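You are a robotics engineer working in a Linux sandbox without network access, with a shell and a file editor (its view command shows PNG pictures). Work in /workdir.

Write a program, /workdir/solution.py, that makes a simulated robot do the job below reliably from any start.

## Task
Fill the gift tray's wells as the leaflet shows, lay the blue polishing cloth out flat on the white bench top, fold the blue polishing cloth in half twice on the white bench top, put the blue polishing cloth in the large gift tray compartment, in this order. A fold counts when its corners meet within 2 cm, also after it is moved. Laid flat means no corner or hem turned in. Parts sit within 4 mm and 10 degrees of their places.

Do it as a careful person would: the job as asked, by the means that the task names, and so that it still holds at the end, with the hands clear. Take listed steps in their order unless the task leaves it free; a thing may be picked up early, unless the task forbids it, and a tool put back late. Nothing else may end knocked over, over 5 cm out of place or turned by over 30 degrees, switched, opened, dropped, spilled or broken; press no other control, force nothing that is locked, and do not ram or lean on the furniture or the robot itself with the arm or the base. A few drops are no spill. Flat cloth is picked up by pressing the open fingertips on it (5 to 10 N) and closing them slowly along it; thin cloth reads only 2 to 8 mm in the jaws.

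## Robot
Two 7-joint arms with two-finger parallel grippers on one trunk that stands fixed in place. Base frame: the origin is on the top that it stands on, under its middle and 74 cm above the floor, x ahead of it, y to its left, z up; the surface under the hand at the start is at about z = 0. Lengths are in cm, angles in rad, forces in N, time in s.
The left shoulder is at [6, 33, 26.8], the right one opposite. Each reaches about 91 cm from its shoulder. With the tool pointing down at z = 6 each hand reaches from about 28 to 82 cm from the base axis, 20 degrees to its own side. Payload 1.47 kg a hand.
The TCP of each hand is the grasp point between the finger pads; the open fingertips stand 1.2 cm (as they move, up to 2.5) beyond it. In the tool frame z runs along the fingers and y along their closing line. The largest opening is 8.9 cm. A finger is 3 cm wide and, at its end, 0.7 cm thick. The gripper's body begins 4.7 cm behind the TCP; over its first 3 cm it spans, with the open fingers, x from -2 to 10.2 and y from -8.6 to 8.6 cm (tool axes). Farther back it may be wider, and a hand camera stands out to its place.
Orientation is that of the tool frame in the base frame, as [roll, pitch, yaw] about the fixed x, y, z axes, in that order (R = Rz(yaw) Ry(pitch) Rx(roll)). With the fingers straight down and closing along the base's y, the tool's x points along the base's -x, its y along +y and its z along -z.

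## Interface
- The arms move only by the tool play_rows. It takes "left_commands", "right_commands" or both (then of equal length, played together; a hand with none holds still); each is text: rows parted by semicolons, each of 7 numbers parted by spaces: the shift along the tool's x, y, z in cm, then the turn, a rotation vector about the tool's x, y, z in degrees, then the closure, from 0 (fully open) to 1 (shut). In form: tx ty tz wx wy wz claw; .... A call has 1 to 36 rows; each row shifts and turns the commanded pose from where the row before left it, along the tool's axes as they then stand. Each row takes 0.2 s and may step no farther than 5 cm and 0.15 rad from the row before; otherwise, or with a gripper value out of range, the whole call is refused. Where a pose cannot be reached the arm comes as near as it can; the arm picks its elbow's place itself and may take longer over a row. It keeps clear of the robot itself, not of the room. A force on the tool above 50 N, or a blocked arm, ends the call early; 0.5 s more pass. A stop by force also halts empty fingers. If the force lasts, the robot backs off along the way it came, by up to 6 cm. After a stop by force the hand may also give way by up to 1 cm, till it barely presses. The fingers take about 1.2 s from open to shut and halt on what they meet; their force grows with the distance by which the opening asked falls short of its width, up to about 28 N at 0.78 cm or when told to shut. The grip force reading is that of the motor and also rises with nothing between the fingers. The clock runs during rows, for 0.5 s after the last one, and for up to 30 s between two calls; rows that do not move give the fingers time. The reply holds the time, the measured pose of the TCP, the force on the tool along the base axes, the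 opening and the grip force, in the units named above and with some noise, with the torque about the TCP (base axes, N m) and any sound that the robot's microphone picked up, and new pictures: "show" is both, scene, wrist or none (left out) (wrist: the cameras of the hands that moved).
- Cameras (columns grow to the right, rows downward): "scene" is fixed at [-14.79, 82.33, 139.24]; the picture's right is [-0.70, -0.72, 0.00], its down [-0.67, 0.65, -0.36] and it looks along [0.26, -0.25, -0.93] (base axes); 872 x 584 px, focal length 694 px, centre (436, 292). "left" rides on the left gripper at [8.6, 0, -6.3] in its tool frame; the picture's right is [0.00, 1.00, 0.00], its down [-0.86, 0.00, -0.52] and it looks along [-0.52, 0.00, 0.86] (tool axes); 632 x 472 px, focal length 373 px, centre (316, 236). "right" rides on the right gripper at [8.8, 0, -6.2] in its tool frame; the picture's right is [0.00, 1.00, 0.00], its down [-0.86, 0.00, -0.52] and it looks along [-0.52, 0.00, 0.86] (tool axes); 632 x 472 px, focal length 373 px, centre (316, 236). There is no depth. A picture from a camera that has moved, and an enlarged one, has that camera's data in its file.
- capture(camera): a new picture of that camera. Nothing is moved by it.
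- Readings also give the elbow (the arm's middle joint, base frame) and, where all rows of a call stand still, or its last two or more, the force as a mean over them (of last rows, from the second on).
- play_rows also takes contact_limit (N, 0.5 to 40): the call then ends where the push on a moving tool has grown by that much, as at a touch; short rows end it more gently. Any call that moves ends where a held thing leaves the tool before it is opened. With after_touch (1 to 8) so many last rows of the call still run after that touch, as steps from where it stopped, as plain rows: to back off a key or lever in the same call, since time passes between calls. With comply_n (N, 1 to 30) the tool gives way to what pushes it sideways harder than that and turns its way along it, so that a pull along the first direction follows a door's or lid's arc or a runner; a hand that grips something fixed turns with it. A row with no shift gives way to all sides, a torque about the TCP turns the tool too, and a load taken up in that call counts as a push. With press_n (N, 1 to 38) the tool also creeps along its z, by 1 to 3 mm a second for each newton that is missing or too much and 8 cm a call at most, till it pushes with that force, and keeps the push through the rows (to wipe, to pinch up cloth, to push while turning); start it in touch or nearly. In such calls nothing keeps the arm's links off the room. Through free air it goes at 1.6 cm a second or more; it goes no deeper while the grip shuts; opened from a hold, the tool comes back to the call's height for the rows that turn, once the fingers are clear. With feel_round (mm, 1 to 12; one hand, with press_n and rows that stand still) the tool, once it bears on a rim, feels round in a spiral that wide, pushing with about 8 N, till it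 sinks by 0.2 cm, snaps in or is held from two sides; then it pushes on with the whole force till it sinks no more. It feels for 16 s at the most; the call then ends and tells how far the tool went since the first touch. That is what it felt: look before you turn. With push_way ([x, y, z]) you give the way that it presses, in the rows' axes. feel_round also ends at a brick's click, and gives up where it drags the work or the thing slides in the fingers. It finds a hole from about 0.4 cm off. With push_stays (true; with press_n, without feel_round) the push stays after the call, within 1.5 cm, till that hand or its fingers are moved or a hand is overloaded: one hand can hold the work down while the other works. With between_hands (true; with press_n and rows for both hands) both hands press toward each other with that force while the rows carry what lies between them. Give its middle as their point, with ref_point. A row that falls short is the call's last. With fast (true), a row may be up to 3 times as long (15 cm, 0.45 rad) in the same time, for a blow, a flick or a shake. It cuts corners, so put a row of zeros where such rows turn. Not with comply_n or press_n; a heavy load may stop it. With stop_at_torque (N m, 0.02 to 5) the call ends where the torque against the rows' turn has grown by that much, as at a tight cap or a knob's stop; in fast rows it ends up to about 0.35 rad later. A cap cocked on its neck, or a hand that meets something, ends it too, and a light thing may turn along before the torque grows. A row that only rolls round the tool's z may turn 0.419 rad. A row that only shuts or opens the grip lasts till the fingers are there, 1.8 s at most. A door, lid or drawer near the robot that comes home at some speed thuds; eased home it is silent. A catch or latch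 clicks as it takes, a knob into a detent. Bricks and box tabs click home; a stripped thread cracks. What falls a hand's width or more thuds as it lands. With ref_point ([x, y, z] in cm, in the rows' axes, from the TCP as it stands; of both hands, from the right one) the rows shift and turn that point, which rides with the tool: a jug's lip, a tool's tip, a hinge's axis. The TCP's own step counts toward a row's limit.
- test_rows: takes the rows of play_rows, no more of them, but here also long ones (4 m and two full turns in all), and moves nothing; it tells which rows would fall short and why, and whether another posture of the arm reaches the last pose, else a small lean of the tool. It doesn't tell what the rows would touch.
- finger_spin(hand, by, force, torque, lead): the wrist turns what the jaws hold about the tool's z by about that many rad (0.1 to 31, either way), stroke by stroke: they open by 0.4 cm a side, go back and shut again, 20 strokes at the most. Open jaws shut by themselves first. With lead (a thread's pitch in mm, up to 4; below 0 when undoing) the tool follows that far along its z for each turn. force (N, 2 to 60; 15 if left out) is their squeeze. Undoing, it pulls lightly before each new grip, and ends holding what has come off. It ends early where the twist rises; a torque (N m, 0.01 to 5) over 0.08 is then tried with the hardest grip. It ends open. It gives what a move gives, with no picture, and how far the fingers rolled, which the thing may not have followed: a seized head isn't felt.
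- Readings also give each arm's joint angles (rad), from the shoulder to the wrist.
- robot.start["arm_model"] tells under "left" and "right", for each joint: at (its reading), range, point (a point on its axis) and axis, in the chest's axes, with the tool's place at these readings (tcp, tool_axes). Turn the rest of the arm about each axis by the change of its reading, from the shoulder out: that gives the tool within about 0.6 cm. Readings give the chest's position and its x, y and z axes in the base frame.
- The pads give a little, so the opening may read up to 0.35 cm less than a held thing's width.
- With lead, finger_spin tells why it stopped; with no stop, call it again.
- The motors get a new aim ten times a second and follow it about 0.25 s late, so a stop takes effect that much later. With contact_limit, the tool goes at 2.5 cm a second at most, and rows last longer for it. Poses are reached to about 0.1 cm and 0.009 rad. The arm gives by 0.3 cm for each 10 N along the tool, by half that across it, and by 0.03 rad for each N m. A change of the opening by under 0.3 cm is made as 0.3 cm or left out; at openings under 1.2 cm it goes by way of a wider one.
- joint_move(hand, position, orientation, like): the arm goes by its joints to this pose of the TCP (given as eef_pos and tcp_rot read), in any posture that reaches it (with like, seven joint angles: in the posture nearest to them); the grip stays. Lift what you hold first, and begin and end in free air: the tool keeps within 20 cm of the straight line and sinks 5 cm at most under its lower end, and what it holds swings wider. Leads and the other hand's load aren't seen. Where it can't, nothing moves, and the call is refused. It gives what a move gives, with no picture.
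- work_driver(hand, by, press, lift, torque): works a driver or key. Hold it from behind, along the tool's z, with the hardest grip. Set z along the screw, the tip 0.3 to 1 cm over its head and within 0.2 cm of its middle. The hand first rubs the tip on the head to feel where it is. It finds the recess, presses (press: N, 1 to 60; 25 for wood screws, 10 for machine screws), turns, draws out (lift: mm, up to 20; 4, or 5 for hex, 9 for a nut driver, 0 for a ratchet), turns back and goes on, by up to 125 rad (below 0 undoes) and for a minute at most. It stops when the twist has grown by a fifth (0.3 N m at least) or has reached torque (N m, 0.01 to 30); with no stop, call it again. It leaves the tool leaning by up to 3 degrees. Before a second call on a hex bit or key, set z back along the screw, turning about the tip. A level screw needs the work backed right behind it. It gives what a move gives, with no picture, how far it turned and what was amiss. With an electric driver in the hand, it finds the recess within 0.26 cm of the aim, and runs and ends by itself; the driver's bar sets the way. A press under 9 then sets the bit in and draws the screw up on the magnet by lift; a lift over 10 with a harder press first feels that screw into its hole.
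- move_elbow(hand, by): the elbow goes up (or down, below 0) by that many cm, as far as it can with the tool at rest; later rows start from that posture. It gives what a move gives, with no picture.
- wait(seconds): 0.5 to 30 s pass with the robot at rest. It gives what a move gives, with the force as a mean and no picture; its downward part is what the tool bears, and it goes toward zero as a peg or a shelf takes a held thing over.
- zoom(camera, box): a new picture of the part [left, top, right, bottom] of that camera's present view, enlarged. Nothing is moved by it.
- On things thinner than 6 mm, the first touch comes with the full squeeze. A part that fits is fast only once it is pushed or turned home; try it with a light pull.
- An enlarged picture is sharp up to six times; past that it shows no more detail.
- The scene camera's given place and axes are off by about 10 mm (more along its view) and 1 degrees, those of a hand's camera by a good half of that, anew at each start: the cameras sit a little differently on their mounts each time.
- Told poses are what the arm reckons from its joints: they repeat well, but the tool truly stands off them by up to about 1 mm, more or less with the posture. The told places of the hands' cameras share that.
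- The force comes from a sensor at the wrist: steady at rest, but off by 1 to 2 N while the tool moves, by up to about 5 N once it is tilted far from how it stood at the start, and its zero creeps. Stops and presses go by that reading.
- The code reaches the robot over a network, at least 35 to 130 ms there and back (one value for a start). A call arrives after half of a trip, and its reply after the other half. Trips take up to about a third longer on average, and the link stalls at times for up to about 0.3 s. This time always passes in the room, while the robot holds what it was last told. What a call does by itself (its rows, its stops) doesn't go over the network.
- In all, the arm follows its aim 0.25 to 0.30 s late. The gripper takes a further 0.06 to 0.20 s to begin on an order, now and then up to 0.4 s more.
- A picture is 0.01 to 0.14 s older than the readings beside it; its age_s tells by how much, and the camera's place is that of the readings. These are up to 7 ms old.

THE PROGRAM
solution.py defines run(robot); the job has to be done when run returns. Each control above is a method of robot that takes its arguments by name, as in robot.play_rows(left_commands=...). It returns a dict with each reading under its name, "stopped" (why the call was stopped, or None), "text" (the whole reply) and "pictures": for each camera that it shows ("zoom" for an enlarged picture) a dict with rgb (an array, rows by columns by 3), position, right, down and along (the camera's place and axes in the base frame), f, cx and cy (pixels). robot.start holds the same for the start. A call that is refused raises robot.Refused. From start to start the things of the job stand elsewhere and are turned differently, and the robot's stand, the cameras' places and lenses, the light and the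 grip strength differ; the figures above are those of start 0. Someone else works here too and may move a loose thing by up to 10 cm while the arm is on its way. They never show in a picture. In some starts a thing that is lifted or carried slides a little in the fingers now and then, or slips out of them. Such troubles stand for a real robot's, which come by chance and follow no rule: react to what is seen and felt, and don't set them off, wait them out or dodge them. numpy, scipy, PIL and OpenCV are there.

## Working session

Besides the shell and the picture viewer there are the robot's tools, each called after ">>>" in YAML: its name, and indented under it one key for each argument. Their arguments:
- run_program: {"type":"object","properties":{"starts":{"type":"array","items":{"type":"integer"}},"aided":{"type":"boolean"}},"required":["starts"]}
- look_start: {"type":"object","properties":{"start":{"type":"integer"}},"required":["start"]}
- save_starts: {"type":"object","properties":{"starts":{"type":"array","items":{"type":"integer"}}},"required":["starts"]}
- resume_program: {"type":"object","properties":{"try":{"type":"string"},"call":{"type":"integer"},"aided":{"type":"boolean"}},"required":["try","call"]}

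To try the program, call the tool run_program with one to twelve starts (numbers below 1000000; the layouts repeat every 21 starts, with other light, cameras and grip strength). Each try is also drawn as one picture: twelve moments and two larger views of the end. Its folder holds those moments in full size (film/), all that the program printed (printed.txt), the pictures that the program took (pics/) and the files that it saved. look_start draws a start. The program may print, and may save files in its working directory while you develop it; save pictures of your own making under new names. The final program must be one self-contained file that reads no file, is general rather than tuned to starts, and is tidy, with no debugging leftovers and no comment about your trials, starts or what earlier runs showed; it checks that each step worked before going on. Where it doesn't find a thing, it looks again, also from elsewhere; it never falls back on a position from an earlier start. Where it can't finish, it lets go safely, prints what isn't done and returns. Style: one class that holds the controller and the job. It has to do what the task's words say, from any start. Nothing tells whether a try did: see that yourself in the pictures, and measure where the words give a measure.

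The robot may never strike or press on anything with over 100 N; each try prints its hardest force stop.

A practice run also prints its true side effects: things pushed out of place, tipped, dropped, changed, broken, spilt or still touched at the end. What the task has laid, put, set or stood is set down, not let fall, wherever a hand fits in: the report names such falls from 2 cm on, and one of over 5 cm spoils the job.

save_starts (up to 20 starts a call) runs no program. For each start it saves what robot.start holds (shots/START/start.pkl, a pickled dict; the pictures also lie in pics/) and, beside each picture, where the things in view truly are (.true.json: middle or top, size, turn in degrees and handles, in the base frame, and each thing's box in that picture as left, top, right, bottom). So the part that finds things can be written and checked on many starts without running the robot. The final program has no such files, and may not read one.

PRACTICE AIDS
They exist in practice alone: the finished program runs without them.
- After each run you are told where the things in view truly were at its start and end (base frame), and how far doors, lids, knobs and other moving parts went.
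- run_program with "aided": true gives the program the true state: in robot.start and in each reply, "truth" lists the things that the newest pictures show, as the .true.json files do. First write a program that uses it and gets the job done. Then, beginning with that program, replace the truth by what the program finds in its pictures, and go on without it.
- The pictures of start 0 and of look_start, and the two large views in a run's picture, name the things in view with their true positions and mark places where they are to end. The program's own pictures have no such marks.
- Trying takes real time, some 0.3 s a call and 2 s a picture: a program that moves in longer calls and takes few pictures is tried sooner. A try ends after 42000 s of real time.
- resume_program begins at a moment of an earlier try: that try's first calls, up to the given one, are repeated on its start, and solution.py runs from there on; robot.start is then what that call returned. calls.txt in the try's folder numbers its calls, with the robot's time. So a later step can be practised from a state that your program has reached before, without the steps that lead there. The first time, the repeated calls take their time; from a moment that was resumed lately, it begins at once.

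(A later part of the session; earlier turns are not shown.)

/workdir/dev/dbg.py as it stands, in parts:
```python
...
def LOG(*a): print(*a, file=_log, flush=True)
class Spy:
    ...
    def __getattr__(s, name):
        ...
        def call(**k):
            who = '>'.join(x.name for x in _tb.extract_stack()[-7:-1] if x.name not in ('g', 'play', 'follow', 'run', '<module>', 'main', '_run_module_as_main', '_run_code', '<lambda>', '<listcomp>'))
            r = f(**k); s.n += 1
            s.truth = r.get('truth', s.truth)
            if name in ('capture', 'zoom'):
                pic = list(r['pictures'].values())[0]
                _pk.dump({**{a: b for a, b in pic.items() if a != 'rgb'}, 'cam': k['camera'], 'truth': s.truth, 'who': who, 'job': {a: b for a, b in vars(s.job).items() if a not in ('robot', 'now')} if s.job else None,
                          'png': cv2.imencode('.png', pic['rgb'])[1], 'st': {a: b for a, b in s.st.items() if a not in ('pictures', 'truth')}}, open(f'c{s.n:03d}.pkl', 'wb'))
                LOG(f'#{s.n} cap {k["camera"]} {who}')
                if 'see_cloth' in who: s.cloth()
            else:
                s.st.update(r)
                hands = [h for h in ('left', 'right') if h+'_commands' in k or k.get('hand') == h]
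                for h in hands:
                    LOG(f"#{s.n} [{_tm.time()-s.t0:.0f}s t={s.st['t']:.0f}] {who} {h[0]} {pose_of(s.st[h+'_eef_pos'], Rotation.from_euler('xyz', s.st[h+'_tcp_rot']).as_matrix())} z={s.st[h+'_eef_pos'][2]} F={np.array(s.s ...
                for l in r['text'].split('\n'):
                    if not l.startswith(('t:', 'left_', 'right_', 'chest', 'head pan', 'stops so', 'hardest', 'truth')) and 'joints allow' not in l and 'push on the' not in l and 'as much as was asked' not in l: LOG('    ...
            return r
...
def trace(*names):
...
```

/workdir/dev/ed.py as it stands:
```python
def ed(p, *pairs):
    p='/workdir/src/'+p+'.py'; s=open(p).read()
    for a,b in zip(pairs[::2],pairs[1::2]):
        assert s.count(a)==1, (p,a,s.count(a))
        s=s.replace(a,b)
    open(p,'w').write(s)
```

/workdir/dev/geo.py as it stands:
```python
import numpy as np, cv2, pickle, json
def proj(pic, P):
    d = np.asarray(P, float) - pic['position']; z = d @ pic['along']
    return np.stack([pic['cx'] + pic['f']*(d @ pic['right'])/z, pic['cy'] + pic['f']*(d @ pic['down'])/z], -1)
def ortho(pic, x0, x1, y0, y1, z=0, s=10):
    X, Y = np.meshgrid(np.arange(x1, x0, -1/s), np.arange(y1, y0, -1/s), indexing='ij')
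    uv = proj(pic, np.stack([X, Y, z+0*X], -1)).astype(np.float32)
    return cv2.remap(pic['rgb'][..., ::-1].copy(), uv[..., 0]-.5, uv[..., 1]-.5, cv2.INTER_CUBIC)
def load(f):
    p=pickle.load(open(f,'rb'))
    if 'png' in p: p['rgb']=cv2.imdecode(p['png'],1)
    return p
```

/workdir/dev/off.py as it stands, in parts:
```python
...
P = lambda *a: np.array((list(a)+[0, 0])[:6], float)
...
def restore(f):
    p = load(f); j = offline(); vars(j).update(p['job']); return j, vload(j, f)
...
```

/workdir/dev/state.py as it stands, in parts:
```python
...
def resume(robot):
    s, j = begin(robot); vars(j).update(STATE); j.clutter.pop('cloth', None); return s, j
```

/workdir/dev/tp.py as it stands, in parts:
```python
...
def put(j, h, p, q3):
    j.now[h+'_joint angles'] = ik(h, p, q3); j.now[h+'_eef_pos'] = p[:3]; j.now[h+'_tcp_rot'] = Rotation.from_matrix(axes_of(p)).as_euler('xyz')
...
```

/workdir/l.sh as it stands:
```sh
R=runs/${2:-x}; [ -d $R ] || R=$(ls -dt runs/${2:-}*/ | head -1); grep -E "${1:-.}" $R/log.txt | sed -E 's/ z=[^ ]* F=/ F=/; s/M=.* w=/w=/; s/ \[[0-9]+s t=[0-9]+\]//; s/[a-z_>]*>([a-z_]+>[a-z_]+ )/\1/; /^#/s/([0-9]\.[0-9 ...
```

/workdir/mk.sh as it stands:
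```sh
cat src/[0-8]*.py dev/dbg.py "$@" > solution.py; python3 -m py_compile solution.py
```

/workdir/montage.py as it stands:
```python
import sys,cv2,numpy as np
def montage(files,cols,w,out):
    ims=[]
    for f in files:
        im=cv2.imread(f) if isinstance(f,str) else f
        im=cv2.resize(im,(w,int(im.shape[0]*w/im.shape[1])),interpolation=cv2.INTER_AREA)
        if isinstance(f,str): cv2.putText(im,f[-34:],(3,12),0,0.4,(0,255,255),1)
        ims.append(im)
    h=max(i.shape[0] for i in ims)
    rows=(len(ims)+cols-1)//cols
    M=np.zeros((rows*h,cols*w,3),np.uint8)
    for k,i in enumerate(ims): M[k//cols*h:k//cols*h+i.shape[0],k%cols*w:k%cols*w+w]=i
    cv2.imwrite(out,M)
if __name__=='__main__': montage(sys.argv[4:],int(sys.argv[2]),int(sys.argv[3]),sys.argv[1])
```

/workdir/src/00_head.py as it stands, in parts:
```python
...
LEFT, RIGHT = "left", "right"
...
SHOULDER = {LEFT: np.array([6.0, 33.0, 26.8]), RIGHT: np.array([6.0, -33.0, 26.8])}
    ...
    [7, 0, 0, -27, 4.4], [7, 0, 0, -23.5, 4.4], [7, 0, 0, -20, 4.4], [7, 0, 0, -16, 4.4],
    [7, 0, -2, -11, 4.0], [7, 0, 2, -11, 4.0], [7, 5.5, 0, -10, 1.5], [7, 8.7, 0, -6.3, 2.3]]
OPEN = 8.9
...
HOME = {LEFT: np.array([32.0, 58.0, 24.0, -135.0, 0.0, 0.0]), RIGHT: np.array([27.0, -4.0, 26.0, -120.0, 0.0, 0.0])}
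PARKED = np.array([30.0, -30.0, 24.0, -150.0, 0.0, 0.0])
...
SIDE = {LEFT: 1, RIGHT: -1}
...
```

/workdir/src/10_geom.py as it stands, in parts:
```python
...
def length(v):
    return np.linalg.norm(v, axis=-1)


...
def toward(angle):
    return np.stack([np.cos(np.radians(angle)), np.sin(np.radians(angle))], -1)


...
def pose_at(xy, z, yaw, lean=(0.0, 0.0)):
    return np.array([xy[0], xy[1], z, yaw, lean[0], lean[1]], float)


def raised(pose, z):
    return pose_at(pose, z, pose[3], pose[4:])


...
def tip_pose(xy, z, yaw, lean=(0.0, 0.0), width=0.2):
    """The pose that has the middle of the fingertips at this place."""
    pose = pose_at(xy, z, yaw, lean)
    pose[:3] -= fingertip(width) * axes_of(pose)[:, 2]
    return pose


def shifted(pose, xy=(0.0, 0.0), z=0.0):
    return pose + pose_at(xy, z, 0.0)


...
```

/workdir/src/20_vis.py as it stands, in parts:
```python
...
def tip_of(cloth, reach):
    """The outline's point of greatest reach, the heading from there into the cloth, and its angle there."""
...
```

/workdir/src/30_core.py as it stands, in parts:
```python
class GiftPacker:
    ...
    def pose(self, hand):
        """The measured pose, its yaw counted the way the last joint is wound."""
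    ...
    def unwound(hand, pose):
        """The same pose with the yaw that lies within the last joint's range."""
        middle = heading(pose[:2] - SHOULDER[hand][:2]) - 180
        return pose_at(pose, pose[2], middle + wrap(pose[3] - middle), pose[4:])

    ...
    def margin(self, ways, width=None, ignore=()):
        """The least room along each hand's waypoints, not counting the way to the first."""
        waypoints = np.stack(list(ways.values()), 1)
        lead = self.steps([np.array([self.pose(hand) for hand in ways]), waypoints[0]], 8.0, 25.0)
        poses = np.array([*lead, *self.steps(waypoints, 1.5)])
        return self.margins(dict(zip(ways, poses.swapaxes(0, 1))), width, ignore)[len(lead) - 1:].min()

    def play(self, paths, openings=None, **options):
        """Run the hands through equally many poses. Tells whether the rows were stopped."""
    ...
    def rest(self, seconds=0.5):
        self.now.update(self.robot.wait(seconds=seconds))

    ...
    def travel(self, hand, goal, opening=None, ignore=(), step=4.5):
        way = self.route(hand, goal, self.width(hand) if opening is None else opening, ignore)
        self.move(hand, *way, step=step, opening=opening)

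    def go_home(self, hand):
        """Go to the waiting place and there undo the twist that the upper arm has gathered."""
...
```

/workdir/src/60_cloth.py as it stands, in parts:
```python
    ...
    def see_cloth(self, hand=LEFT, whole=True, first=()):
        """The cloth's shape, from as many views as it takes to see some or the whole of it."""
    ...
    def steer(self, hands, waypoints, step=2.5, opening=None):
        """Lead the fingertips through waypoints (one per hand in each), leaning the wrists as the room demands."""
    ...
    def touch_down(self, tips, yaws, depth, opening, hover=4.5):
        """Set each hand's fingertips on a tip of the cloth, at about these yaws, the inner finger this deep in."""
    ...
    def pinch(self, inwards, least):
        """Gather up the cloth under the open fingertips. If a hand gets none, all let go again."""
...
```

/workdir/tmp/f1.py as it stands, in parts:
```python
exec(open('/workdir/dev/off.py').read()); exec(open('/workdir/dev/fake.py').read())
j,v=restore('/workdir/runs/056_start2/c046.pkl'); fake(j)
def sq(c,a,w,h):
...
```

View /workdir/tmp/a.png

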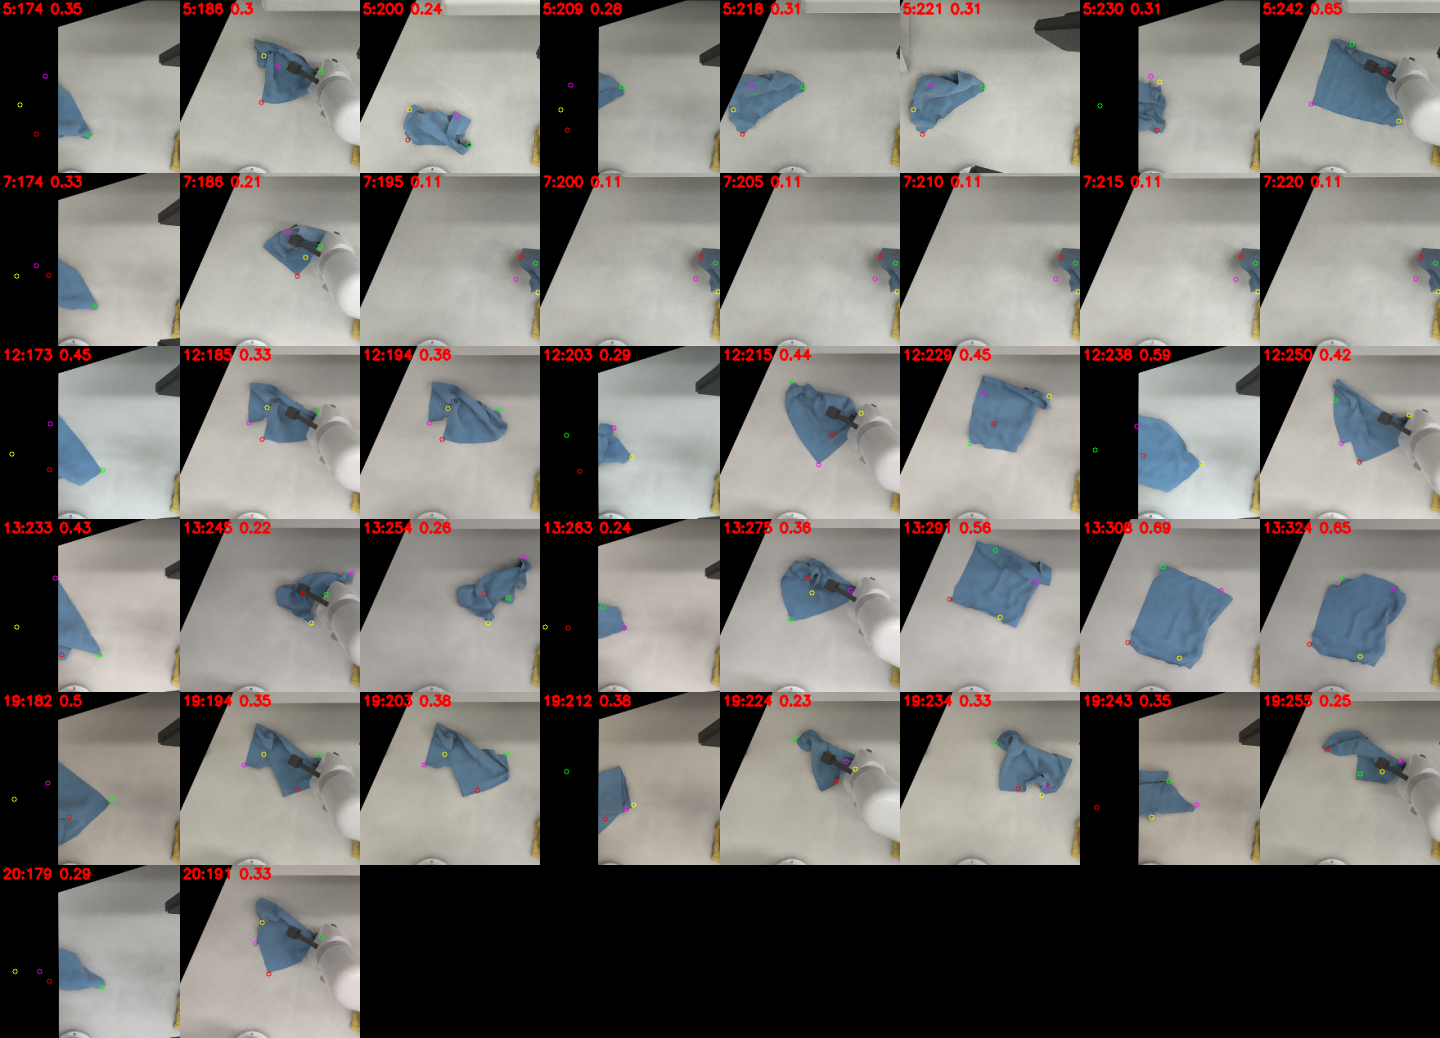

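```bash
cd /workdir && which gcc g++ cc; python3 -c "import mujoco" 2>&1 | tail -1; cat > dev/e28.py <<'EOF'
def shot(s, j): j.rest(1.0); s.capture(camera=RIGHT); s.cloth()
@guarded
def run(robot):
    s, j = resume(robot); trace('pinch'); j.go_home(LEFT)
    cloth = j.see_cloth()
    tips = [tip_of(cloth, cloth.outline @ toward(angle)) for angle in range(0, 360, 30)]
    LOG([(t.xy, round(t.angle)) for t in tips])
    tip = max(tips, key=lambda tip: length(tip.xy - cloth.middle) - 3 * max(0, abs(length(tip.xy - SHOULDER[LEFT][:2]) - 33) - 7))
    j.touch_down({LEFT: tip}, {LEFT: -150}, 3.3, 4.6, 7.5); j.pinch({LEFT: tip.inward}, 0.1)
    j.steer([LEFT], [[raised(j.tips(LEFT), 9)], [pose_at((31, 33), 43, -180)]], 3.5)
    j.travel(RIGHT, pose_at((31, -5), 28, -270, (0, -45))); shot(s, j)
    p = j.pose(LEFT)
    for pat in ([(0, 6, 0), (0, 0, 0), (0, -6, 0), (0, 0, 0)]*3, [(0, 6, 0), (0, -6, 0)]*5, [(0, 0, 12), (0, 0, 12), (0, 0, -2), (0, 0, -2)]*3):
        j.play({LEFT: [shifted(p, d[:2], d[2]) for d in pat+[(0, 0, 0)]]}, fast=True); s.capture(camera=RIGHT); s.cloth(); shot(s, j)
EOF
sh mk.sh dev/state.py dev/e28.py
```

```text
which: no gcc in (/usr/local/sbin:/usr/local/bin:/usr/sbin:/usr/bin:/sbin:/bin)
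which: no g++ in (/usr/local/sbin:/usr/local/bin:/usr/sbin:/usr/bin:/sbin:/bin)
which: no cc in (/usr/local/sbin:/usr/local/bin:/usr/sbin:/usr/bin:/sbin:/bin)
```

>>> resume_program:
  try: "051_start2"
  call: 160
  aided: true

```text
start 2: the program ran to its end; ended at 268 s after 24 calls; force stops 0; side effects: polishing cloth is still touched; picture: runs/060_start2/film.png
truly, at the start (base frame, cm): gift tray middle [16.7, 78.7, 1.1], turned -90.0 degrees; napkin ring middle [36.5, 51.2, 1.4], turned -115.0 degrees; thimble middle [41.9, 33.0, 1.4], turned -81.0 degrees; napkin ring middle [31.8, 61.0, 1.4], turned -109.0 degrees; pill pot middle [33.7, 41.7, 1.6], turned -77.0 degrees; polish phial middle [24.8, 63.9, 2.6], turned -66.0 degrees; brooch mount middle [17.0, 93.6, 1.3], turned -89.0 degrees; blue polishing cloth middle [19.5, 44.7, 1.6], its own corners [[13.6, 49.4, 0.1], [9.6, 43.4, 1.0], [29.2, 41.0, 0.1], [22.7, 53.4, 0.1]], 26% lying open; white bench top top [29.6, 19.2, 0.0], turned -90.0 degrees; large gift tray compartment top [10.5, 78.7, 0.4], turned -90.0 degrees; yellow t-shirt middle [19.9, -7.1, 3.2], its own corners (two of the hem, then the upper outer ends) [[12.0, -7.5, 0.1], [19.2, -6.7, 0.1], [24.8, -16.9, 0.1], [14.4, 0.6, 0.1]], the middle of its top edge [28.3, -9.3, 0.5], 20% lying open
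truly, at the end (base frame, cm): gift tray middle [16.7, 78.7, 1.1], turned -90.0 degrees; napkin ring middle [23.3, 72.2, 1.9], turned -145.0 degrees; thimble middle [23.3, 78.7, 1.9], turned -96.0 degrees; napkin ring middle [23.3, 85.1, 1.9], turned -123.0 degrees; pill pot middle [29.4, 85.2, 2.1], turned -123.0 degrees; polish phial middle [29.4, 78.6, 3.1], turned -66.0 degrees; brooch mount middle [29.4, 72.3, 1.8], turned -90.0 degrees; blue polishing cloth middle [31.3, 33.0, 27.7], its own corners [[33.7, 32.0, 16.8], [31.2, 30.3, 9.4], [29.6, 36.2, 25.9], [30.1, 37.3, 39.2]], 14% lying open; white bench top top [29.6, 19.2, 0.0], turned -90.0 degrees; large gift tray compartment top [10.5, 78.7, 0.4], turned -90.0 degrees; yellow t-shirt middle [19.9, -7.1, 3.2], its own corners (two of the hem, then the upper outer ends) [[12.0, -7.5, 0.1], [19.2, -6.7, 0.1], [24.8, -16.9, 0.1], [14.4, 0.6, 0.1]], the middle of its top edge [28.3, -9.3, 0.5], 20% lying open
```

```bash
cd /workdir && sh l.sh 'CLOTH|!!|pinch|array' 060; python3 - <<'EOF'
exec(open('/workdir/dev/off.py').read())
F=sorted(glob.glob('/workdir/runs/060*/c*.pkl'))[1:]
montage([load(f)['rgb'][::-1,::-1,::-1][:,166:466].copy() for f in F],7,200,'/workdir/tmp/a.png')
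EOF
```

```text
CLOTH [[13.6, 49.4, 0.1], [9.6, 43.4, 1.0], [29.2, 41.0, 0.1], [22.7, 53.4, 0.1]] open 0.26 top 6.1
[(array([30.12, 37.92]), 91), (array([26.76, 49.56]), 161), (array([23.28, 52.68]), 163), (array([20.88, 53.4 ]), 52), (array([11.64, 51.72]), 76), (array([10.8 , 50.76])
#8 pinch>work_jaws l [ 23.2 49.6 2.7 175.7 0.0 -0.5 ] F=[-0.2 1.9 6.5] w=0.36
 = pinch True 
CLOTH [[33.7, 32.3, 17.2], [30.3, 30.1, 9.9], [30.5, 37.6, 26.2], [29.2, 37.5, 39.8]] open 0.13 top 43.8
CLOTH [[35.1, 38.9, 17.8], [31.3, 31.4, 9.4], [31.9, 44.2, 28.2], [29.6, 37.7, 39.9]] open 0.15 top 43.9
CLOTH [[33.2, 31.3, 17.0], [31.2, 26.8, 9.8], [31.4, 39.7, 26.4], [29.9, 37.4, 39.4]] open 0.16 top 43.9
CLOTH [[35.1, 32.8, 17.0], [31.2, 28.1, 9.7], [31.9, 40.6, 26.3], [30.0, 36.9, 38.6]] open 0.16 top 43.8
CLOTH [[33.2, 31.8, 16.7], [30.8, 29.8, 9.3], [29.6, 36.3, 25.9], [29.9, 37.3, 39.1]] open 0.14 top 43.8
CLOTH [[33.9, 32.6, 16.8], [30.7, 29.9, 9.5], [30.9, 37.8, 25.7], [29.9, 37.4, 39.3]] open 0.14 top 43.9
CLOTH [[33.7, 32.0, 16.8], [31.1, 30.3, 9.4], [29.7, 36.4, 25.9], [30.1, 37.3, 39.2]] open 0.13 top 43.8
```

View /workdir/tmp/a.png

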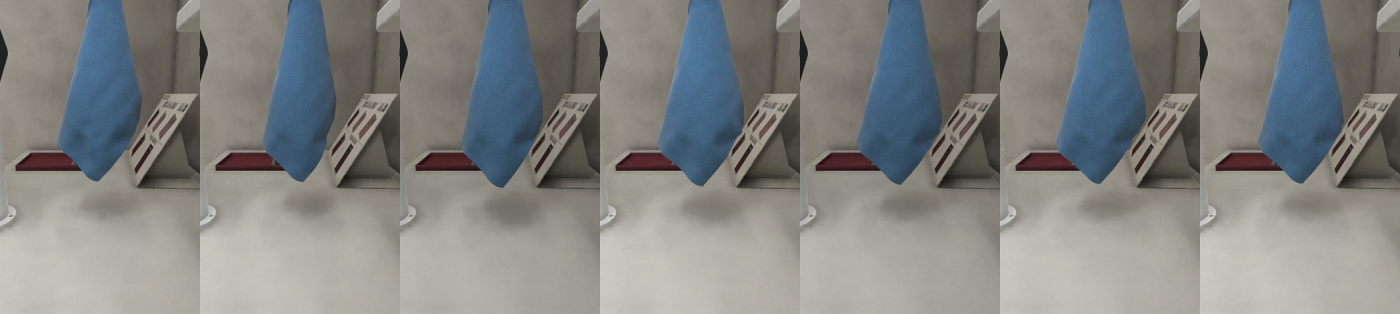

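```bash
cd /workdir && f(){ grep -E -B$3 -A$4 -m1 "$2" runs/059_start$1/log.txt | sed -E 's/ z=[^ ]* F=.* w=/ w=/; s/ \[[0-9]+s t=[0-9]+\]//; s/[a-z_>]*>([a-z_]+>[a-z_]+>[a-z_]+ )/\1/; /^#/s/([0-9])\.[0-9]* *([] ])/\1\2/g; s/,g=[0-9.]*//' | tr -s ' ' | cut -c1-190; echo; }; f 5 'fell short' 5 0; f 5 "robot's body" 2 0; f 20 'FAIL' 7 0; f 13 'was blocked' 12 0; f 19 'the other arm' 3 0; f 7 'SUPPRESSED' 0 5; python3 - <<'EOF'
import re
s=open('/workdir/dev/dbg.py').read(); s=s.replace(" and 'joints allow' not in l"," and ('joints allow' not in l or 'out of reach' in l)").replace('l[:200]','l.replace("out of reach, approached as far as the arm can", "OOR")[:250]'); open('/workdir/dev/dbg.py','w').write(s)
EOF
```

```text
#189 take_trailing_corner>pinch_tips>touch_down l [ 34 26 2 -140 0 -0] w=6.0 q3,7=-1.5,1.6
#190 pinch_tips>pinch>work_jaws l [ 36 24 2 -139 -0 0] w=0.23 q3,7=-1.6,1.6
 = pinch True 
#191 open_out>lay_away>steer l [ 24 38 31 -117 -2 -0] w=0.23 q3,7=-0.4,1.6
#191 open_out>lay_away>steer r [ 19 23 31 -118 1 -0] w=0.32 q3,7=0.2,0.3
 !! SUPPRESSED the right hand fell short of its goal ['spread_cloth', 'open_out', 'lay_away', 'steer', 'follow']

#233 take_trailing_corner>pinch_tips>touch_down r [ 25 32 2 -31 -0 0] w=6.0 q3,7=0.2,-1.2
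#234 pinch_tips>pinch>work_jaws r [ 27 35 2 -31 0 -0] w=0.35 q3,7=0.2,-1.2
 !! right hand out of reach, approached as far as the arm can: row 17 (row 17: the arm would meet the robot's body; short by 0.1 cm and 0.0 rad)

#198 open_out>lay_away>steer l [ 52 25 2 -112 -21 4] w=0.2 q3,7=0.1,1.4
#198 open_out>lay_away>steer r [ 45 12 4 -111 -24 -1] w=0.28 q3,7=-0.1,0.3
#199 spread_cloth>open_out>release l [ 52 25 3 -112 -21 4] w=4.52 q3,7=0.1,1.4
#199 spread_cloth>open_out>release r [ 45 12 4 -111 -24 -0] w=4.44 q3,7=-0.1,0.3
#200 release>lift_off>steer l [ 52 25 6 -111 -26 4] w=4.48 q3,7=0.0,1.4
#200 release>lift_off>steer r [ 45 12 7 -110 -25 -1] w=4.44 q3,7=-0.1,0.2
#201 go_home>travel>move r [ 28 -1 27 -124 2 3] w=4.44 q3,7=0.0,-0.0
FAIL Traceback (most recent call last):

#310 touch_down>travel>move r [ 37 12 6 -169 -11 0] w=5.92 q3,7=0.1,1.1
#311 lay_anew>pinch_tips>touch_down l [ 45 28 3 -68 -0 -0] w=6.0 q3,7=1.8,1.4
#311 lay_anew>pinch_tips>touch_down r [ 38 12 3 -169 -0 -0] w=5.92 q3,7=0.2,0.9
#312 lay_anew>pinch_tips>touch_down l [ 45 28 2 -68 -0 0] w=6.0 q3,7=1.9,1.3
#312 lay_anew>pinch_tips>touch_down r [ 38 12 2 -169 0 0] w=5.92 q3,7=0.2,0.9
#313 pinch_tips>pinch>work_jaws l [ 42 28 2 -66 -0 0] w=0.27 q3,7=1.8,1.4
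#313 pinch_tips>pinch>work_jaws r [ 38 14 2 -170 -0 0] w=0.32 q3,7=0.2,0.9
 !! the left wrist leant on something, up to 43 N
 = pinch True 
#314 spread_cloth>lay_anew>steer l [ 42 28 2 -65 0 0] w=0.27 q3,7=1.7,1.3
#314 spread_cloth>lay_anew>steer r [ 39 14 2 -171 -0 -0] w=0.32 q3,7=0.2,0.9
 !! the left wrist leant on something, up to 58 N
 !! stopped in row 1 (left hand): the arm was blocked (hand on the other arm); the commanded pose is now the measured one

#334 cap right spread_cloth>open_out>take_trailing_corner>see_cloth>look_from>look
CLOTH [[38.1, 48.9, 0.6], [21.7, 35.6, 0.9], [20.0, 25.3, 0.5], [33.2, 40.1, 0.1]] open 0.25 top 4.7
#335 touch_down>travel>move r [ 21 28 8 157 0 -0] w=5.98 q3,7=1.1,2.2
 !! right hand out of reach, approached as far as the arm can: row 16 (row 16: the arm would meet the other arm; short by 0.7 cm and 0.07 rad)

 !! SUPPRESSED no room for the left hand ['spread_cloth', 'open_out', 'take_trailing_corner', 'pinch_tips', 'touch_down', 'best_way']
#187 spread_cloth>stand_back>steer r [ 40 12 4 -114 -21 4] w=0.44 q3,7=-0.2,0.3
#188 spread_cloth>stand_back>release r [ 40 12 4 -114 -21 4] w=4.45 q3,7=-0.2,0.3
#189 release>lift_off>steer r [ 40 12 7 -114 -21 4] w=4.45 q3,7=-0.2,0.3
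#190 go_home>travel>move r [ 26 -4 25 -119 -0 -0] w=4.45 q3,7=-0.1,-0.0
#191 go_home>travel>move l [ 32 57 24 -135 0 -0] w=8.87 q3,7=-1.0,1.0
```

```bash
cd /workdir && g(){ grep -E "^#($2) .* l \[" runs/059_start$1/log.txt | grep -v rest | sed -E 's/ z=[^ ]* F=.* q3,7=/ /; s/ \[[0-9]+s t=[0-9]+\]//; s/[a-z_>]*>([a-z_]+>[a-z_]+ )/\1/; s/([0-9])\.[0-9]* *([] ])/\1\2/g' | tr -s ' '; echo; }; g 13 '29[0-9]|30[0-9]'; g 5 '16[4-9]|17[0-9]|18[0-8]'; grep -E '^#191' runs/059_start5/log.txt | cut -c60-; grep -E '^#19[6-8]' runs/059_start20/log.txt | cut -c50-
```

```text
#292 travel>move l [ 39 36 6 -157 0 0] 0.6,0.2
#294 pinch_tips>touch_down l [ 39 36 3 -157 -0 0] 0.6,0.3
#295 pinch_tips>touch_down l [ 39 36 2 -157 0 -0] 0.5,0.4
#296 pinch>work_jaws l [ 40 33 2 -157 -0 -0] 0.6,0.5
#297 lay_anew>steer l [ 53 30 26 -159 -6 32] 0.2,-0.1
#298 lay_anew>stretch l [ 53 30 26 -159 -6 32] 0.2,-0.1
#299 lay_anew>steer l [ 30 34 3 -158 -0 -0] 0.4,0.1
#300 lay_anew>unpinch l [ 30 34 3 -158 -0 -0] 0.4,0.1
#301 unpinch>work_jaws l [ 29 37 2 -158 -0 -0] 0.3,-0.0
#302 lay_anew>drag l [ 27 39 2 -158 -0 -0] 0.3,-0.1
#303 lift_off>steer l [ 27 39 7 -158 1 5] 0.2,-0.2
#305 travel>move l [ 31 57 23 -135 0 0] 0.0,0.0
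#306 travel>move l [ 31 22 44 -113 -9 -18] 0.7,1.0
#309 travel>move l [ 44 28 6 -68 -22 3] 1.6,0.9

#166 travel>move l [ 22 49 9 -170 -0 -0] -0.4,-0.3
#167 pinch_tips>touch_down l [ 23 49 3 -170 0 -0] -0.5,-0.3
#168 pinch_tips>touch_down l [ 23 49 2 -170 0 -0] -0.5,-0.3
#169 pinch>work_jaws l [ 23 46 2 -170 -0 -0] -0.4,-0.2
#170 draw_out>steer l [ 31 15 40 179 0 0] 0.4,0.3
#171 draw_out>steer l [ 30 48 3 -179 0 0] -0.1,-0.5
#179 lay_away>steer l [ 24 38 31 -114 -0 0] 0.1,0.7
#180 lay_away>stretch l [ 25 39 31 -114 -0 0] 0.1,0.7
#181 lay_away>steer l [ 47 28 3 -114 -21 3] -1.8,2.4
#182 open_out>release l [ 47 29 3 -113 -21 3] -1.8,2.4
#183 lift_off>steer l [ 47 29 7 -113 -21 3] -1.6,2.3
#184 travel>move l [ 31 22 43 -114 -9 -18] -0.2,2.0
#187 travel>move l [ 33 26 6 -140 -11 -0] -1.1,1.7
#188 pinch_tips>touch_down l [ 34 26 3 -140 -0 0] -1.4,1.6

    31.4  -117.75   -2.5    -0.5 ] z=31.4 F=[-28.8  -3.5  -1.9] M=[ -18. -207. -152.] w=0.23,g=9.9 q3,7=-0.4,1.6
9   31.52 -118.7     1.54   -0.71] z=31.52 F=[28.1  4.2  2. ] M=[  40.  185. -241.] w=0.32,g=28.3 q3,7=0.2,0.3
.28   38.45   31.52 -116.64   -1.93   -0.06] z=31.52 F=[-26.   -3.3  -2.3] M=[ -12. -188. -138.] w=0.2,g=27.9 q3,7=-0.4,1.5
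.77   23.16   31.41 -118.75    1.44   -0.66] z=31.41 F=[26.8  3.4  1.5] M=[  38.  196. -243.] w=0.32,g=6.2 q3,7=0.2,0.3
24.27   38.4    31.53 -116.81   -1.77   -0.  ] z=31.53 F=[-1.4 -2.3 -0.3] M=[-5. -1. -3.] w=0.2,g=27.8 q3,7=-0.4,1.5
18.87   23.21   31.43 -119.27    1.79   -0.87] z=31.43 F=[ 1.7  2.4 -0.2] M=[ 1.  7. -4.] w=0.32,g=6.3 q3,7=0.2,0.3
.88   25.64    2.92 -112.9   -21.02    4.11] z=2.92 F=[ 15.1   9.  -11.6] M=[-42.  69.  -7.] w=0.2,g=28.0 q3,7=0.1,1.4
.66   12.34    4.33 -111.24  -24.61   -1.04] z=4.33 F=[-15.   -8.8  14.3] M=[ 220. -138.  151.] w=0.28,g=6.3 q3,7=-0.1,0.3
```

```bash
cd /workdir && python3 - <<'EOF'
exec(open('dev/ed.py').read())
ed('00_head','[7, 8.7, 0, -6.3, 2.3]]','[7, 8.7, 0, -6.3, 2.3], [7, 10, 0, -8.4, 2.4]]')
exec(open('/workdir/dev/off.py').read()); exec(open('/workdir/dev/tp.py').read())
j,v=restore('/workdir/runs/056_start2/c046.pkl')
Y=np.arange(50,-10,-3)
print('   ',' '.join('%2d'%y for y in Y))
for x in range(59,10,-4):
    row=''
    for y in Y:
        c=''
        for h in SIDE:
            put(j,LEFT,HOME[LEFT] if h==LEFT else P(20,70,24,-100),0); put(j,RIGHT,PARKED if h==LEFT else HOME[RIGHT],0)
            ok=sum(j.margin({h:[j.unwound(h,tip_pose((x,y),z,a,width=4.6)) for z in (1.3,1.2)]},4.6)>-0.5 for a in (-60,-120,-180,-240))
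            c+=h[0].upper() if ok>2 else h[0] if ok else '.'
        row+=' '+c
    print('%3d'%x+row)
EOF
```

```text
    50 47 44 41 38 35 32 29 26 23 20 17 14 11  8  5  2 -1 -4 -7
 59 .. .. .. .. .. .. .. .. .. .. .. .. .. .. .. .. .. .. .. ..
 55 .. .. l. l. L. L. L. L. .. .. .. .. .. .. .. .. .. .. .. ..
 51 .. .. l. L. L. L. L. L. l. .. .. .. .. .. .. .. .. .. .. ..
 47 .. .. L. L. L. L. L. L. LR .. .. .. .. .. .. .. .. .. .. ..
 43 .. L. L. L. L. L. L. LR LR LR Lr L. l. .. .r .R .R .R .R .R
 39 L. L. L. L. L. L. L. LR LR LR LR LR LR LR LR LR lR lR lR lR
 35 L. L. L. L. L. L. LR LR LR LR LR LR LR LR LR LR LR LR LR LR
 31 L. L. L. L. L. L. LR LR LR LR LR LR LR LR LR LR LR LR LR lr
 27 L. L. L. L. L. lR lR lR LR LR LR LR LR LR LR LR lr lr .. ..
 23 L. L. L. .. .. .R .R .R .R .R lR LR LR LR LR LR lr .. .. ..
 19 L. .. .. .. .R .R .R .R .R .R .R .R lR LR LR lr .. .. .. ..
 15 .. .. .. .. .. .. .. .. .r .R .R .R .R LR LR lr .. .. .. ..
 11 .. .. .. .. .. .. .. .. .. .r .R .R .R LR LR LR lr .. .. ..
```

```bash
cd /workdir && ls runs/059_start7 runs/059_start7/film | grep -v pkl | tr '\n' ' '; python3 - <<'EOF'
import cv2,glob
a=cv2.imread('/workdir/runs/059_start7/film.png'); print(a.shape); h=a.shape[0]
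cv2.imwrite('/workdir/tmp/a.png',cv2.resize(a[int(h*0.6):],None,fx=0.7,fy=0.7,interpolation=cv2.INTER_AREA))
EOF
```

```text
runs/059_start7: calls.txt film film.png log.txt pics printed.txt solution.py  runs/059_start7/film: 00_0s.png 01_17s.png 02_45s.png 03_66s.png 04_91s.png 05_114s.png 06_143s.png 07_169s.png 08_213s.png 09_254s.png 10_318s.png 11_372s.png (1000, 1280, 3)
```

View /workdir/tmp/a.png

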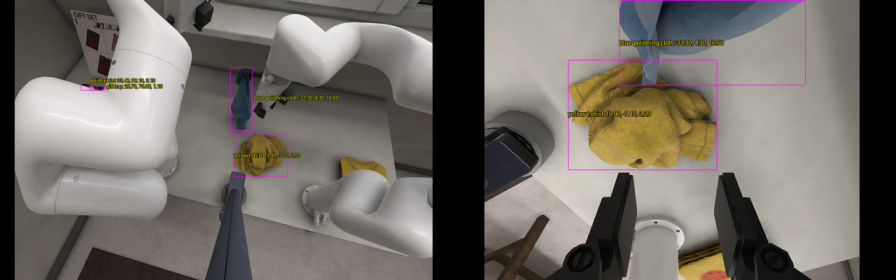

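```bash
cd /workdir && wc -l src/*.py && cat src/00_head.py src/10_geom.py
```

```text
   70 src/00_head.py
  120 src/10_geom.py
  250 src/20_vis.py
  195 src/30_core.py
   87 src/40_look.py
  212 src/50_parts.py
  223 src/60_cloth.py
  109 src/70_fold.py
 1266 total
"""Pack a gift set: seat six parts in the tray, then spread, fold and stow the cloth.

Lengths are in cm and angles in degrees. A hand pose is the vector
[x, y, z, yaw, lean_x, lean_y]: yaw is the heading that the hand's camera looks along,
and lean is the way and the angle by which the wrist leans from upright.
"""
from contextlib import suppress
from types import SimpleNamespace

import cv2
import numpy as np
from scipy.optimize import least_squares
from scipy.spatial.transform import Rotation

# The robot.
LEFT, RIGHT = "left", "right"
OTHER = {LEFT: RIGHT, RIGHT: LEFT}
SHOULDER = {LEFT: np.array([6.0, 33.0, 26.8]), RIGHT: np.array([6.0, -33.0, 26.8])}
LINKS = np.array([[0, 0, 0], [0, 0, 0], [0, 0, 29.3], [5.25, 0, 0], [-7.75, 0, 34.26], [0, 0, 0], [-7.6, 0, 9.7], [0, 0, 14.98]])
JOINT_SENSE = {LEFT: np.array([-1, 1, -1, 1, -1, 1, -1]), RIGHT: np.ones(7)}
JOINT_RANGE = np.array([[-3.0, -2.0, -3.0, 0.6, -3.0, -1.6, -2.9], [3.0, 2.0, 3.0, 3.15, 3.0, 3.0, 2.9]])
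ARM_SPHERES = [  # link, centre in that link's frame, radius
    [3, 0, -2, 0, 7.5], [3, -7.75, -2, 1.3, 6.0], [3, -7.75, 0, 8.3, 5.2], [3, -7.75, 0, 12, 5.0],
    [4, 0, 0, -19, 5.0], [4, 0, -1, -16, 4.8], [4, 0, -2, -13, 4.8], [4, 0, -3.5, -10, 4.7], [4, 0, -5, -7, 4.6],
    [4, 0, -5, -3.5, 4.6], [4, 0, -5, 0, 4.6], [5, 0, 0, 0, 4.8], [5, -3.8, 0, 0, 4.6],
    [7, 0, 0, -27, 4.4], [7, 0, 0, -23.5, 4.4], [7, 0, 0, -20, 4.4], [7, 0, 0, -16, 4.4],
    [7, 0, -2, -11, 4.0], [7, 0, 2, -11, 4.0], [7, 5.5, 0, -10, 1.5], [7, 8.7, 0, -6.3, 2.3], [7, 10, 0, -8.4, 2.4]]
OPEN = 8.9

# The fixed room: walls and the window sill that overhangs the bench.
BACK_WALL_X, SIDE_WALL_Y, FRONT_EDGE_X = 63.6, 103.0, -4.4
SILL = np.array([[42.0, -200.0, 36.3], [70.0, 29.7, 39.6]])

# The leaflet's dark drawings, as [leftward, up its slope] from the middle of its foot.
LEAFLET_SLOPE = np.array([0.454, 0.0, 0.891])
LEAFLET_DRAWINGS = np.array([[[11.5, 12.9], [4.4, 11.0], [8.5, 1.5], [15.8, 4.0]],
                             [[-6.8, 11.7], [-13.1, 11.7], [-13.1, 1.3], [-6.8, 1.3]],
                             [[14.3, 24.2], [8.7, 22.8], [12.2, 14.6], [17.8, 16.2]]])

# The tray, in its own frame: x points from the large compartment to the wells.
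TRAY_HALF, TRAY_RIM, FOAM_TOP, TRAY_FLOOR = np.array([16.25, 10.0]), 2.2, 1.52, 0.45
COMPARTMENT = np.array([-6.25, 0.0])

# The leaflet's plan in the order of its steps: the part, its well's middle and half its width.
WELLS = [SimpleNamespace(kind=kind, xy=np.array(xy), half=half) for kind, xy, half in [
    ("brooch", (12.7, -6.4), 1.87), ("phial", (12.7, 0.0), 1.37), ("pot", (12.7, 6.4), 2.1),
    ("thimble", (6.6, 0.0), 1.04), ("ring", (6.6, 6.4), 2.1), ("ring", (6.6, -6.4), 2.1)]]

# Each part's size, and the [z, radius] outlines of its coloured piece and of the rest, where that may bound the colour.
PARTS = {kind: SimpleNamespace(width=width, height=height, profile=profile, rest=rest) for kind, width, height, profile, rest in [
    ("brooch", 3.6, 2.5, [[2.38, 1.2], [2.53, 1.11]], None),
    ("phial", 2.6, 5.2, [[0.0, 1.05], [3.2, 1.27]], [[3.82, 0.92], [5.1, 0.95]]),
    ("pot", 4.0, 3.1, [[2.0, 1.87], [2.58, 1.95]], None),
    ("thimble", 2.0, 2.7, [[-0.2, 0.84], [2.3, 0.82]], None),
    ("ring", 4.0, 2.8, [[2.52, 2.01], [2.6, 2.01]], [[0.05, 2.0], [2.6, 2.01]])]}
GRASP_HEIGHT, CARRY_LIFT = 1.2, 4.6

# Where the hands wait and look from, and how far aside they go to look again.
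HOME = {LEFT: np.array([32.0, 58.0, 24.0, -135.0, 0.0, 0.0]), RIGHT: np.array([27.0, -4.0, 26.0, -120.0, 0.0, 0.0])}
PARKED = np.array([30.0, -30.0, 24.0, -150.0, 0.0, 0.0])
SURVEY_POSES = [[22, 70, 32, 0, -22, 0], [32, 52, 34, -90, 0, -18], [20, 83, 34, -90, 0, -18]]
NUDGES = [(0.0, 0.0), (-5.0, -9.0), (6.0, -3.0)]

# The cloth is worked in the lane: the strip of bench, as [x, y, heading], that both hands reach.
CLOTH_SIDE, OVERHANG = 28.4, 3.4
SPREAD_ROUNDS = 24
LANE = np.array([34.7, 25.0, -24.0])
SIDE = {LEFT: 1, RIGHT: -1}
LOOKOUTS = {LEFT: [[32, 22, 44, -114, -9, -19], [41, 38, 44, -114, -7, -15], [24, 62, 40, -90, 0, -16], [8, 72, 40, -90, 0, 0]],
            RIGHT: [[29, 23, 28, -90, 0, -10], [29, 12, 26, -255, 0, 0]]}


def unit(v):
    v = np.asarray(v, float)
    return v / np.maximum(np.linalg.norm(v, axis=-1, keepdims=True), 1e-9)


def length(v):
    return np.linalg.norm(v, axis=-1)


def heading(v):
    v = np.asarray(v, float)
    return np.degrees(np.arctan2(v[..., 1], v[..., 0]))


def toward(angle):
    return np.stack([np.cos(np.radians(angle)), np.sin(np.radians(angle))], -1)


def wrap(angle, period=360.0):
    return (angle + period / 2) % period - period / 2


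def turned(points, angle):
    return np.asarray(points, float) @ np.array([toward(angle), toward(angle + 90)])


def pose_at(xy, z, yaw, lean=(0.0, 0.0)):
    return np.array([xy[0], xy[1], z, yaw, lean[0], lean[1]], float)


def raised(pose, z):
    return pose_at(pose, z, pose[3], pose[4:])


def axes_of(poses):
    """The tool's axes (as columns) for one pose or an array of them."""
    poses = np.asarray(poses, float)
    zero = np.zeros_like(poses[..., 0])
    lean = Rotation.from_rotvec(np.stack([-poses[..., 5], poses[..., 4], zero], -1), degrees=True)
    spin = Rotation.from_rotvec(np.stack([zero, zero, poses[..., 3]], -1), degrees=True)
    return (lean * spin).as_matrix() * [-1.0, 1.0, -1.0]


def pose_of(position, axes):
    up = -axes[:, 2]
    lean = unit(up[:2]) * np.degrees(np.arctan2(length(up[:2]), up[2]))
    spin = axes_of(pose_at(position, 0, 0, lean)).T @ axes
    return pose_at(position, position[2], -heading(spin[:, 0]), lean)


def fingertip(width):
    """How far the fingertips stand beyond the TCP at this opening."""
    return np.sqrt(5.5 ** 2 - (width / 2 - 0.8) ** 2) - 2.94


def tip_pose(xy, z, yaw, lean=(0.0, 0.0), width=0.2):
    """The pose that has the middle of the fingertips at this place."""
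    pose = pose_at(xy, z, yaw, lean)
    pose[:3] -= fingertip(width) * axes_of(pose)[:, 2]
    return pose


def shifted(pose, xy=(0.0, 0.0), z=0.0):
    return pose + pose_at(xy, z, 0.0)


def box_distance(points, low, high):
    """Signed distance to an axis-parallel box."""
    beyond = np.maximum(np.asarray(low) - points, points - np.asarray(high))
    return length(np.maximum(beyond, 0)) + np.minimum(beyond.max(-1), 0)


def link_frames(hand, joints):
    """The origin and the axes of each link and, last, of the tool."""
    origin, frame = SHOULDER[hand], np.eye(3)
    origins, frames = [], []
    for index, (offset, angle) in enumerate(zip(LINKS, np.r_[joints * JOINT_SENSE[hand], np.pi])):
        c, s = np.cos(angle), np.sin(angle)
        origin = origin + frame @ offset
        frame = frame @ ([[c, 0, s], [0, 1, 0], [-s, 0, c]] if index in (1, 3, 5) else [[c, -s, 0], [s, c, 0], [0, 0, 1]])
        origins.append(origin)
        frames.append(frame)
    return np.array(origins), np.array(frames)


def sweep(hand, joints, poses, width, load):
    """Foresee the arm on its way through the poses, turning its joints as little as it can.

    Gives the spheres that cover it at each pose, and how much room its joints have left.
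    """
    tip, half = fingertip(width), width / 2
    spheres = ARM_SPHERES + load
    for side in (-1, 1):
        spheres += [[7, x, side * (half + 0.3), tip - 0.5, 0.5] for x in (-1.1, 0, 1.1)]
        spheres += [[7, x, side * (half + 0.5), tip - 2.2, 0.8] for x in (-0.8, 0.8)]
        spheres += [[7, 0, side * (half + 0.9), tip - 4.4, 1.6], [7, 0, side * (half + 2.2), tip - 7, 2.0]]
    spheres = np.array(spheres) * [1, 1, JOINT_SENSE[hand][0], 1, 1]
    link = spheres[:, 0].astype(int)
    joints = np.array(joints)
    origins, frames = link_frames(hand, joints)
    centres, room = [], []
    for pose, axes in zip(poses, axes_of(poses)):
        for _ in range(4):
            hinges = frames[range(7), :, [2, 1, 2, 1, 2, 1, 2]] * JOINT_SENSE[hand][:, None]
            jacobian = np.c_[np.cross(hinges, origins[7] - origins[:7]), 20 * hinges].T
            error = np.r_[pose[:3] - origins[7], 10 * np.cross(frames[7].T, axes.T).sum(0)]
            joints += jacobian.T @ np.linalg.solve(jacobian @ jacobian.T + 0.5 * np.eye(6), error)
            origins, frames = link_frames(hand, joints)
            short = length(pose[:3] - origins[7])
            if short < 0.2:
                break
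        centres.append(origins[link] + np.einsum("nij,nj->ni", frames[link], spheres[:, 1:4]))
        room.append(-short if short > 0.5 else 12 * min(*(joints - JOINT_RANGE[0]), *(JOINT_RANGE[1] - joints)))
    return SimpleNamespace(centres=np.array(centres), radii=spheres[:, 4], room=np.array(room), joints=joints)


def in_lane(along, across=0.0):
    return LANE[:2] + turned([along, across], LANE[2])
```

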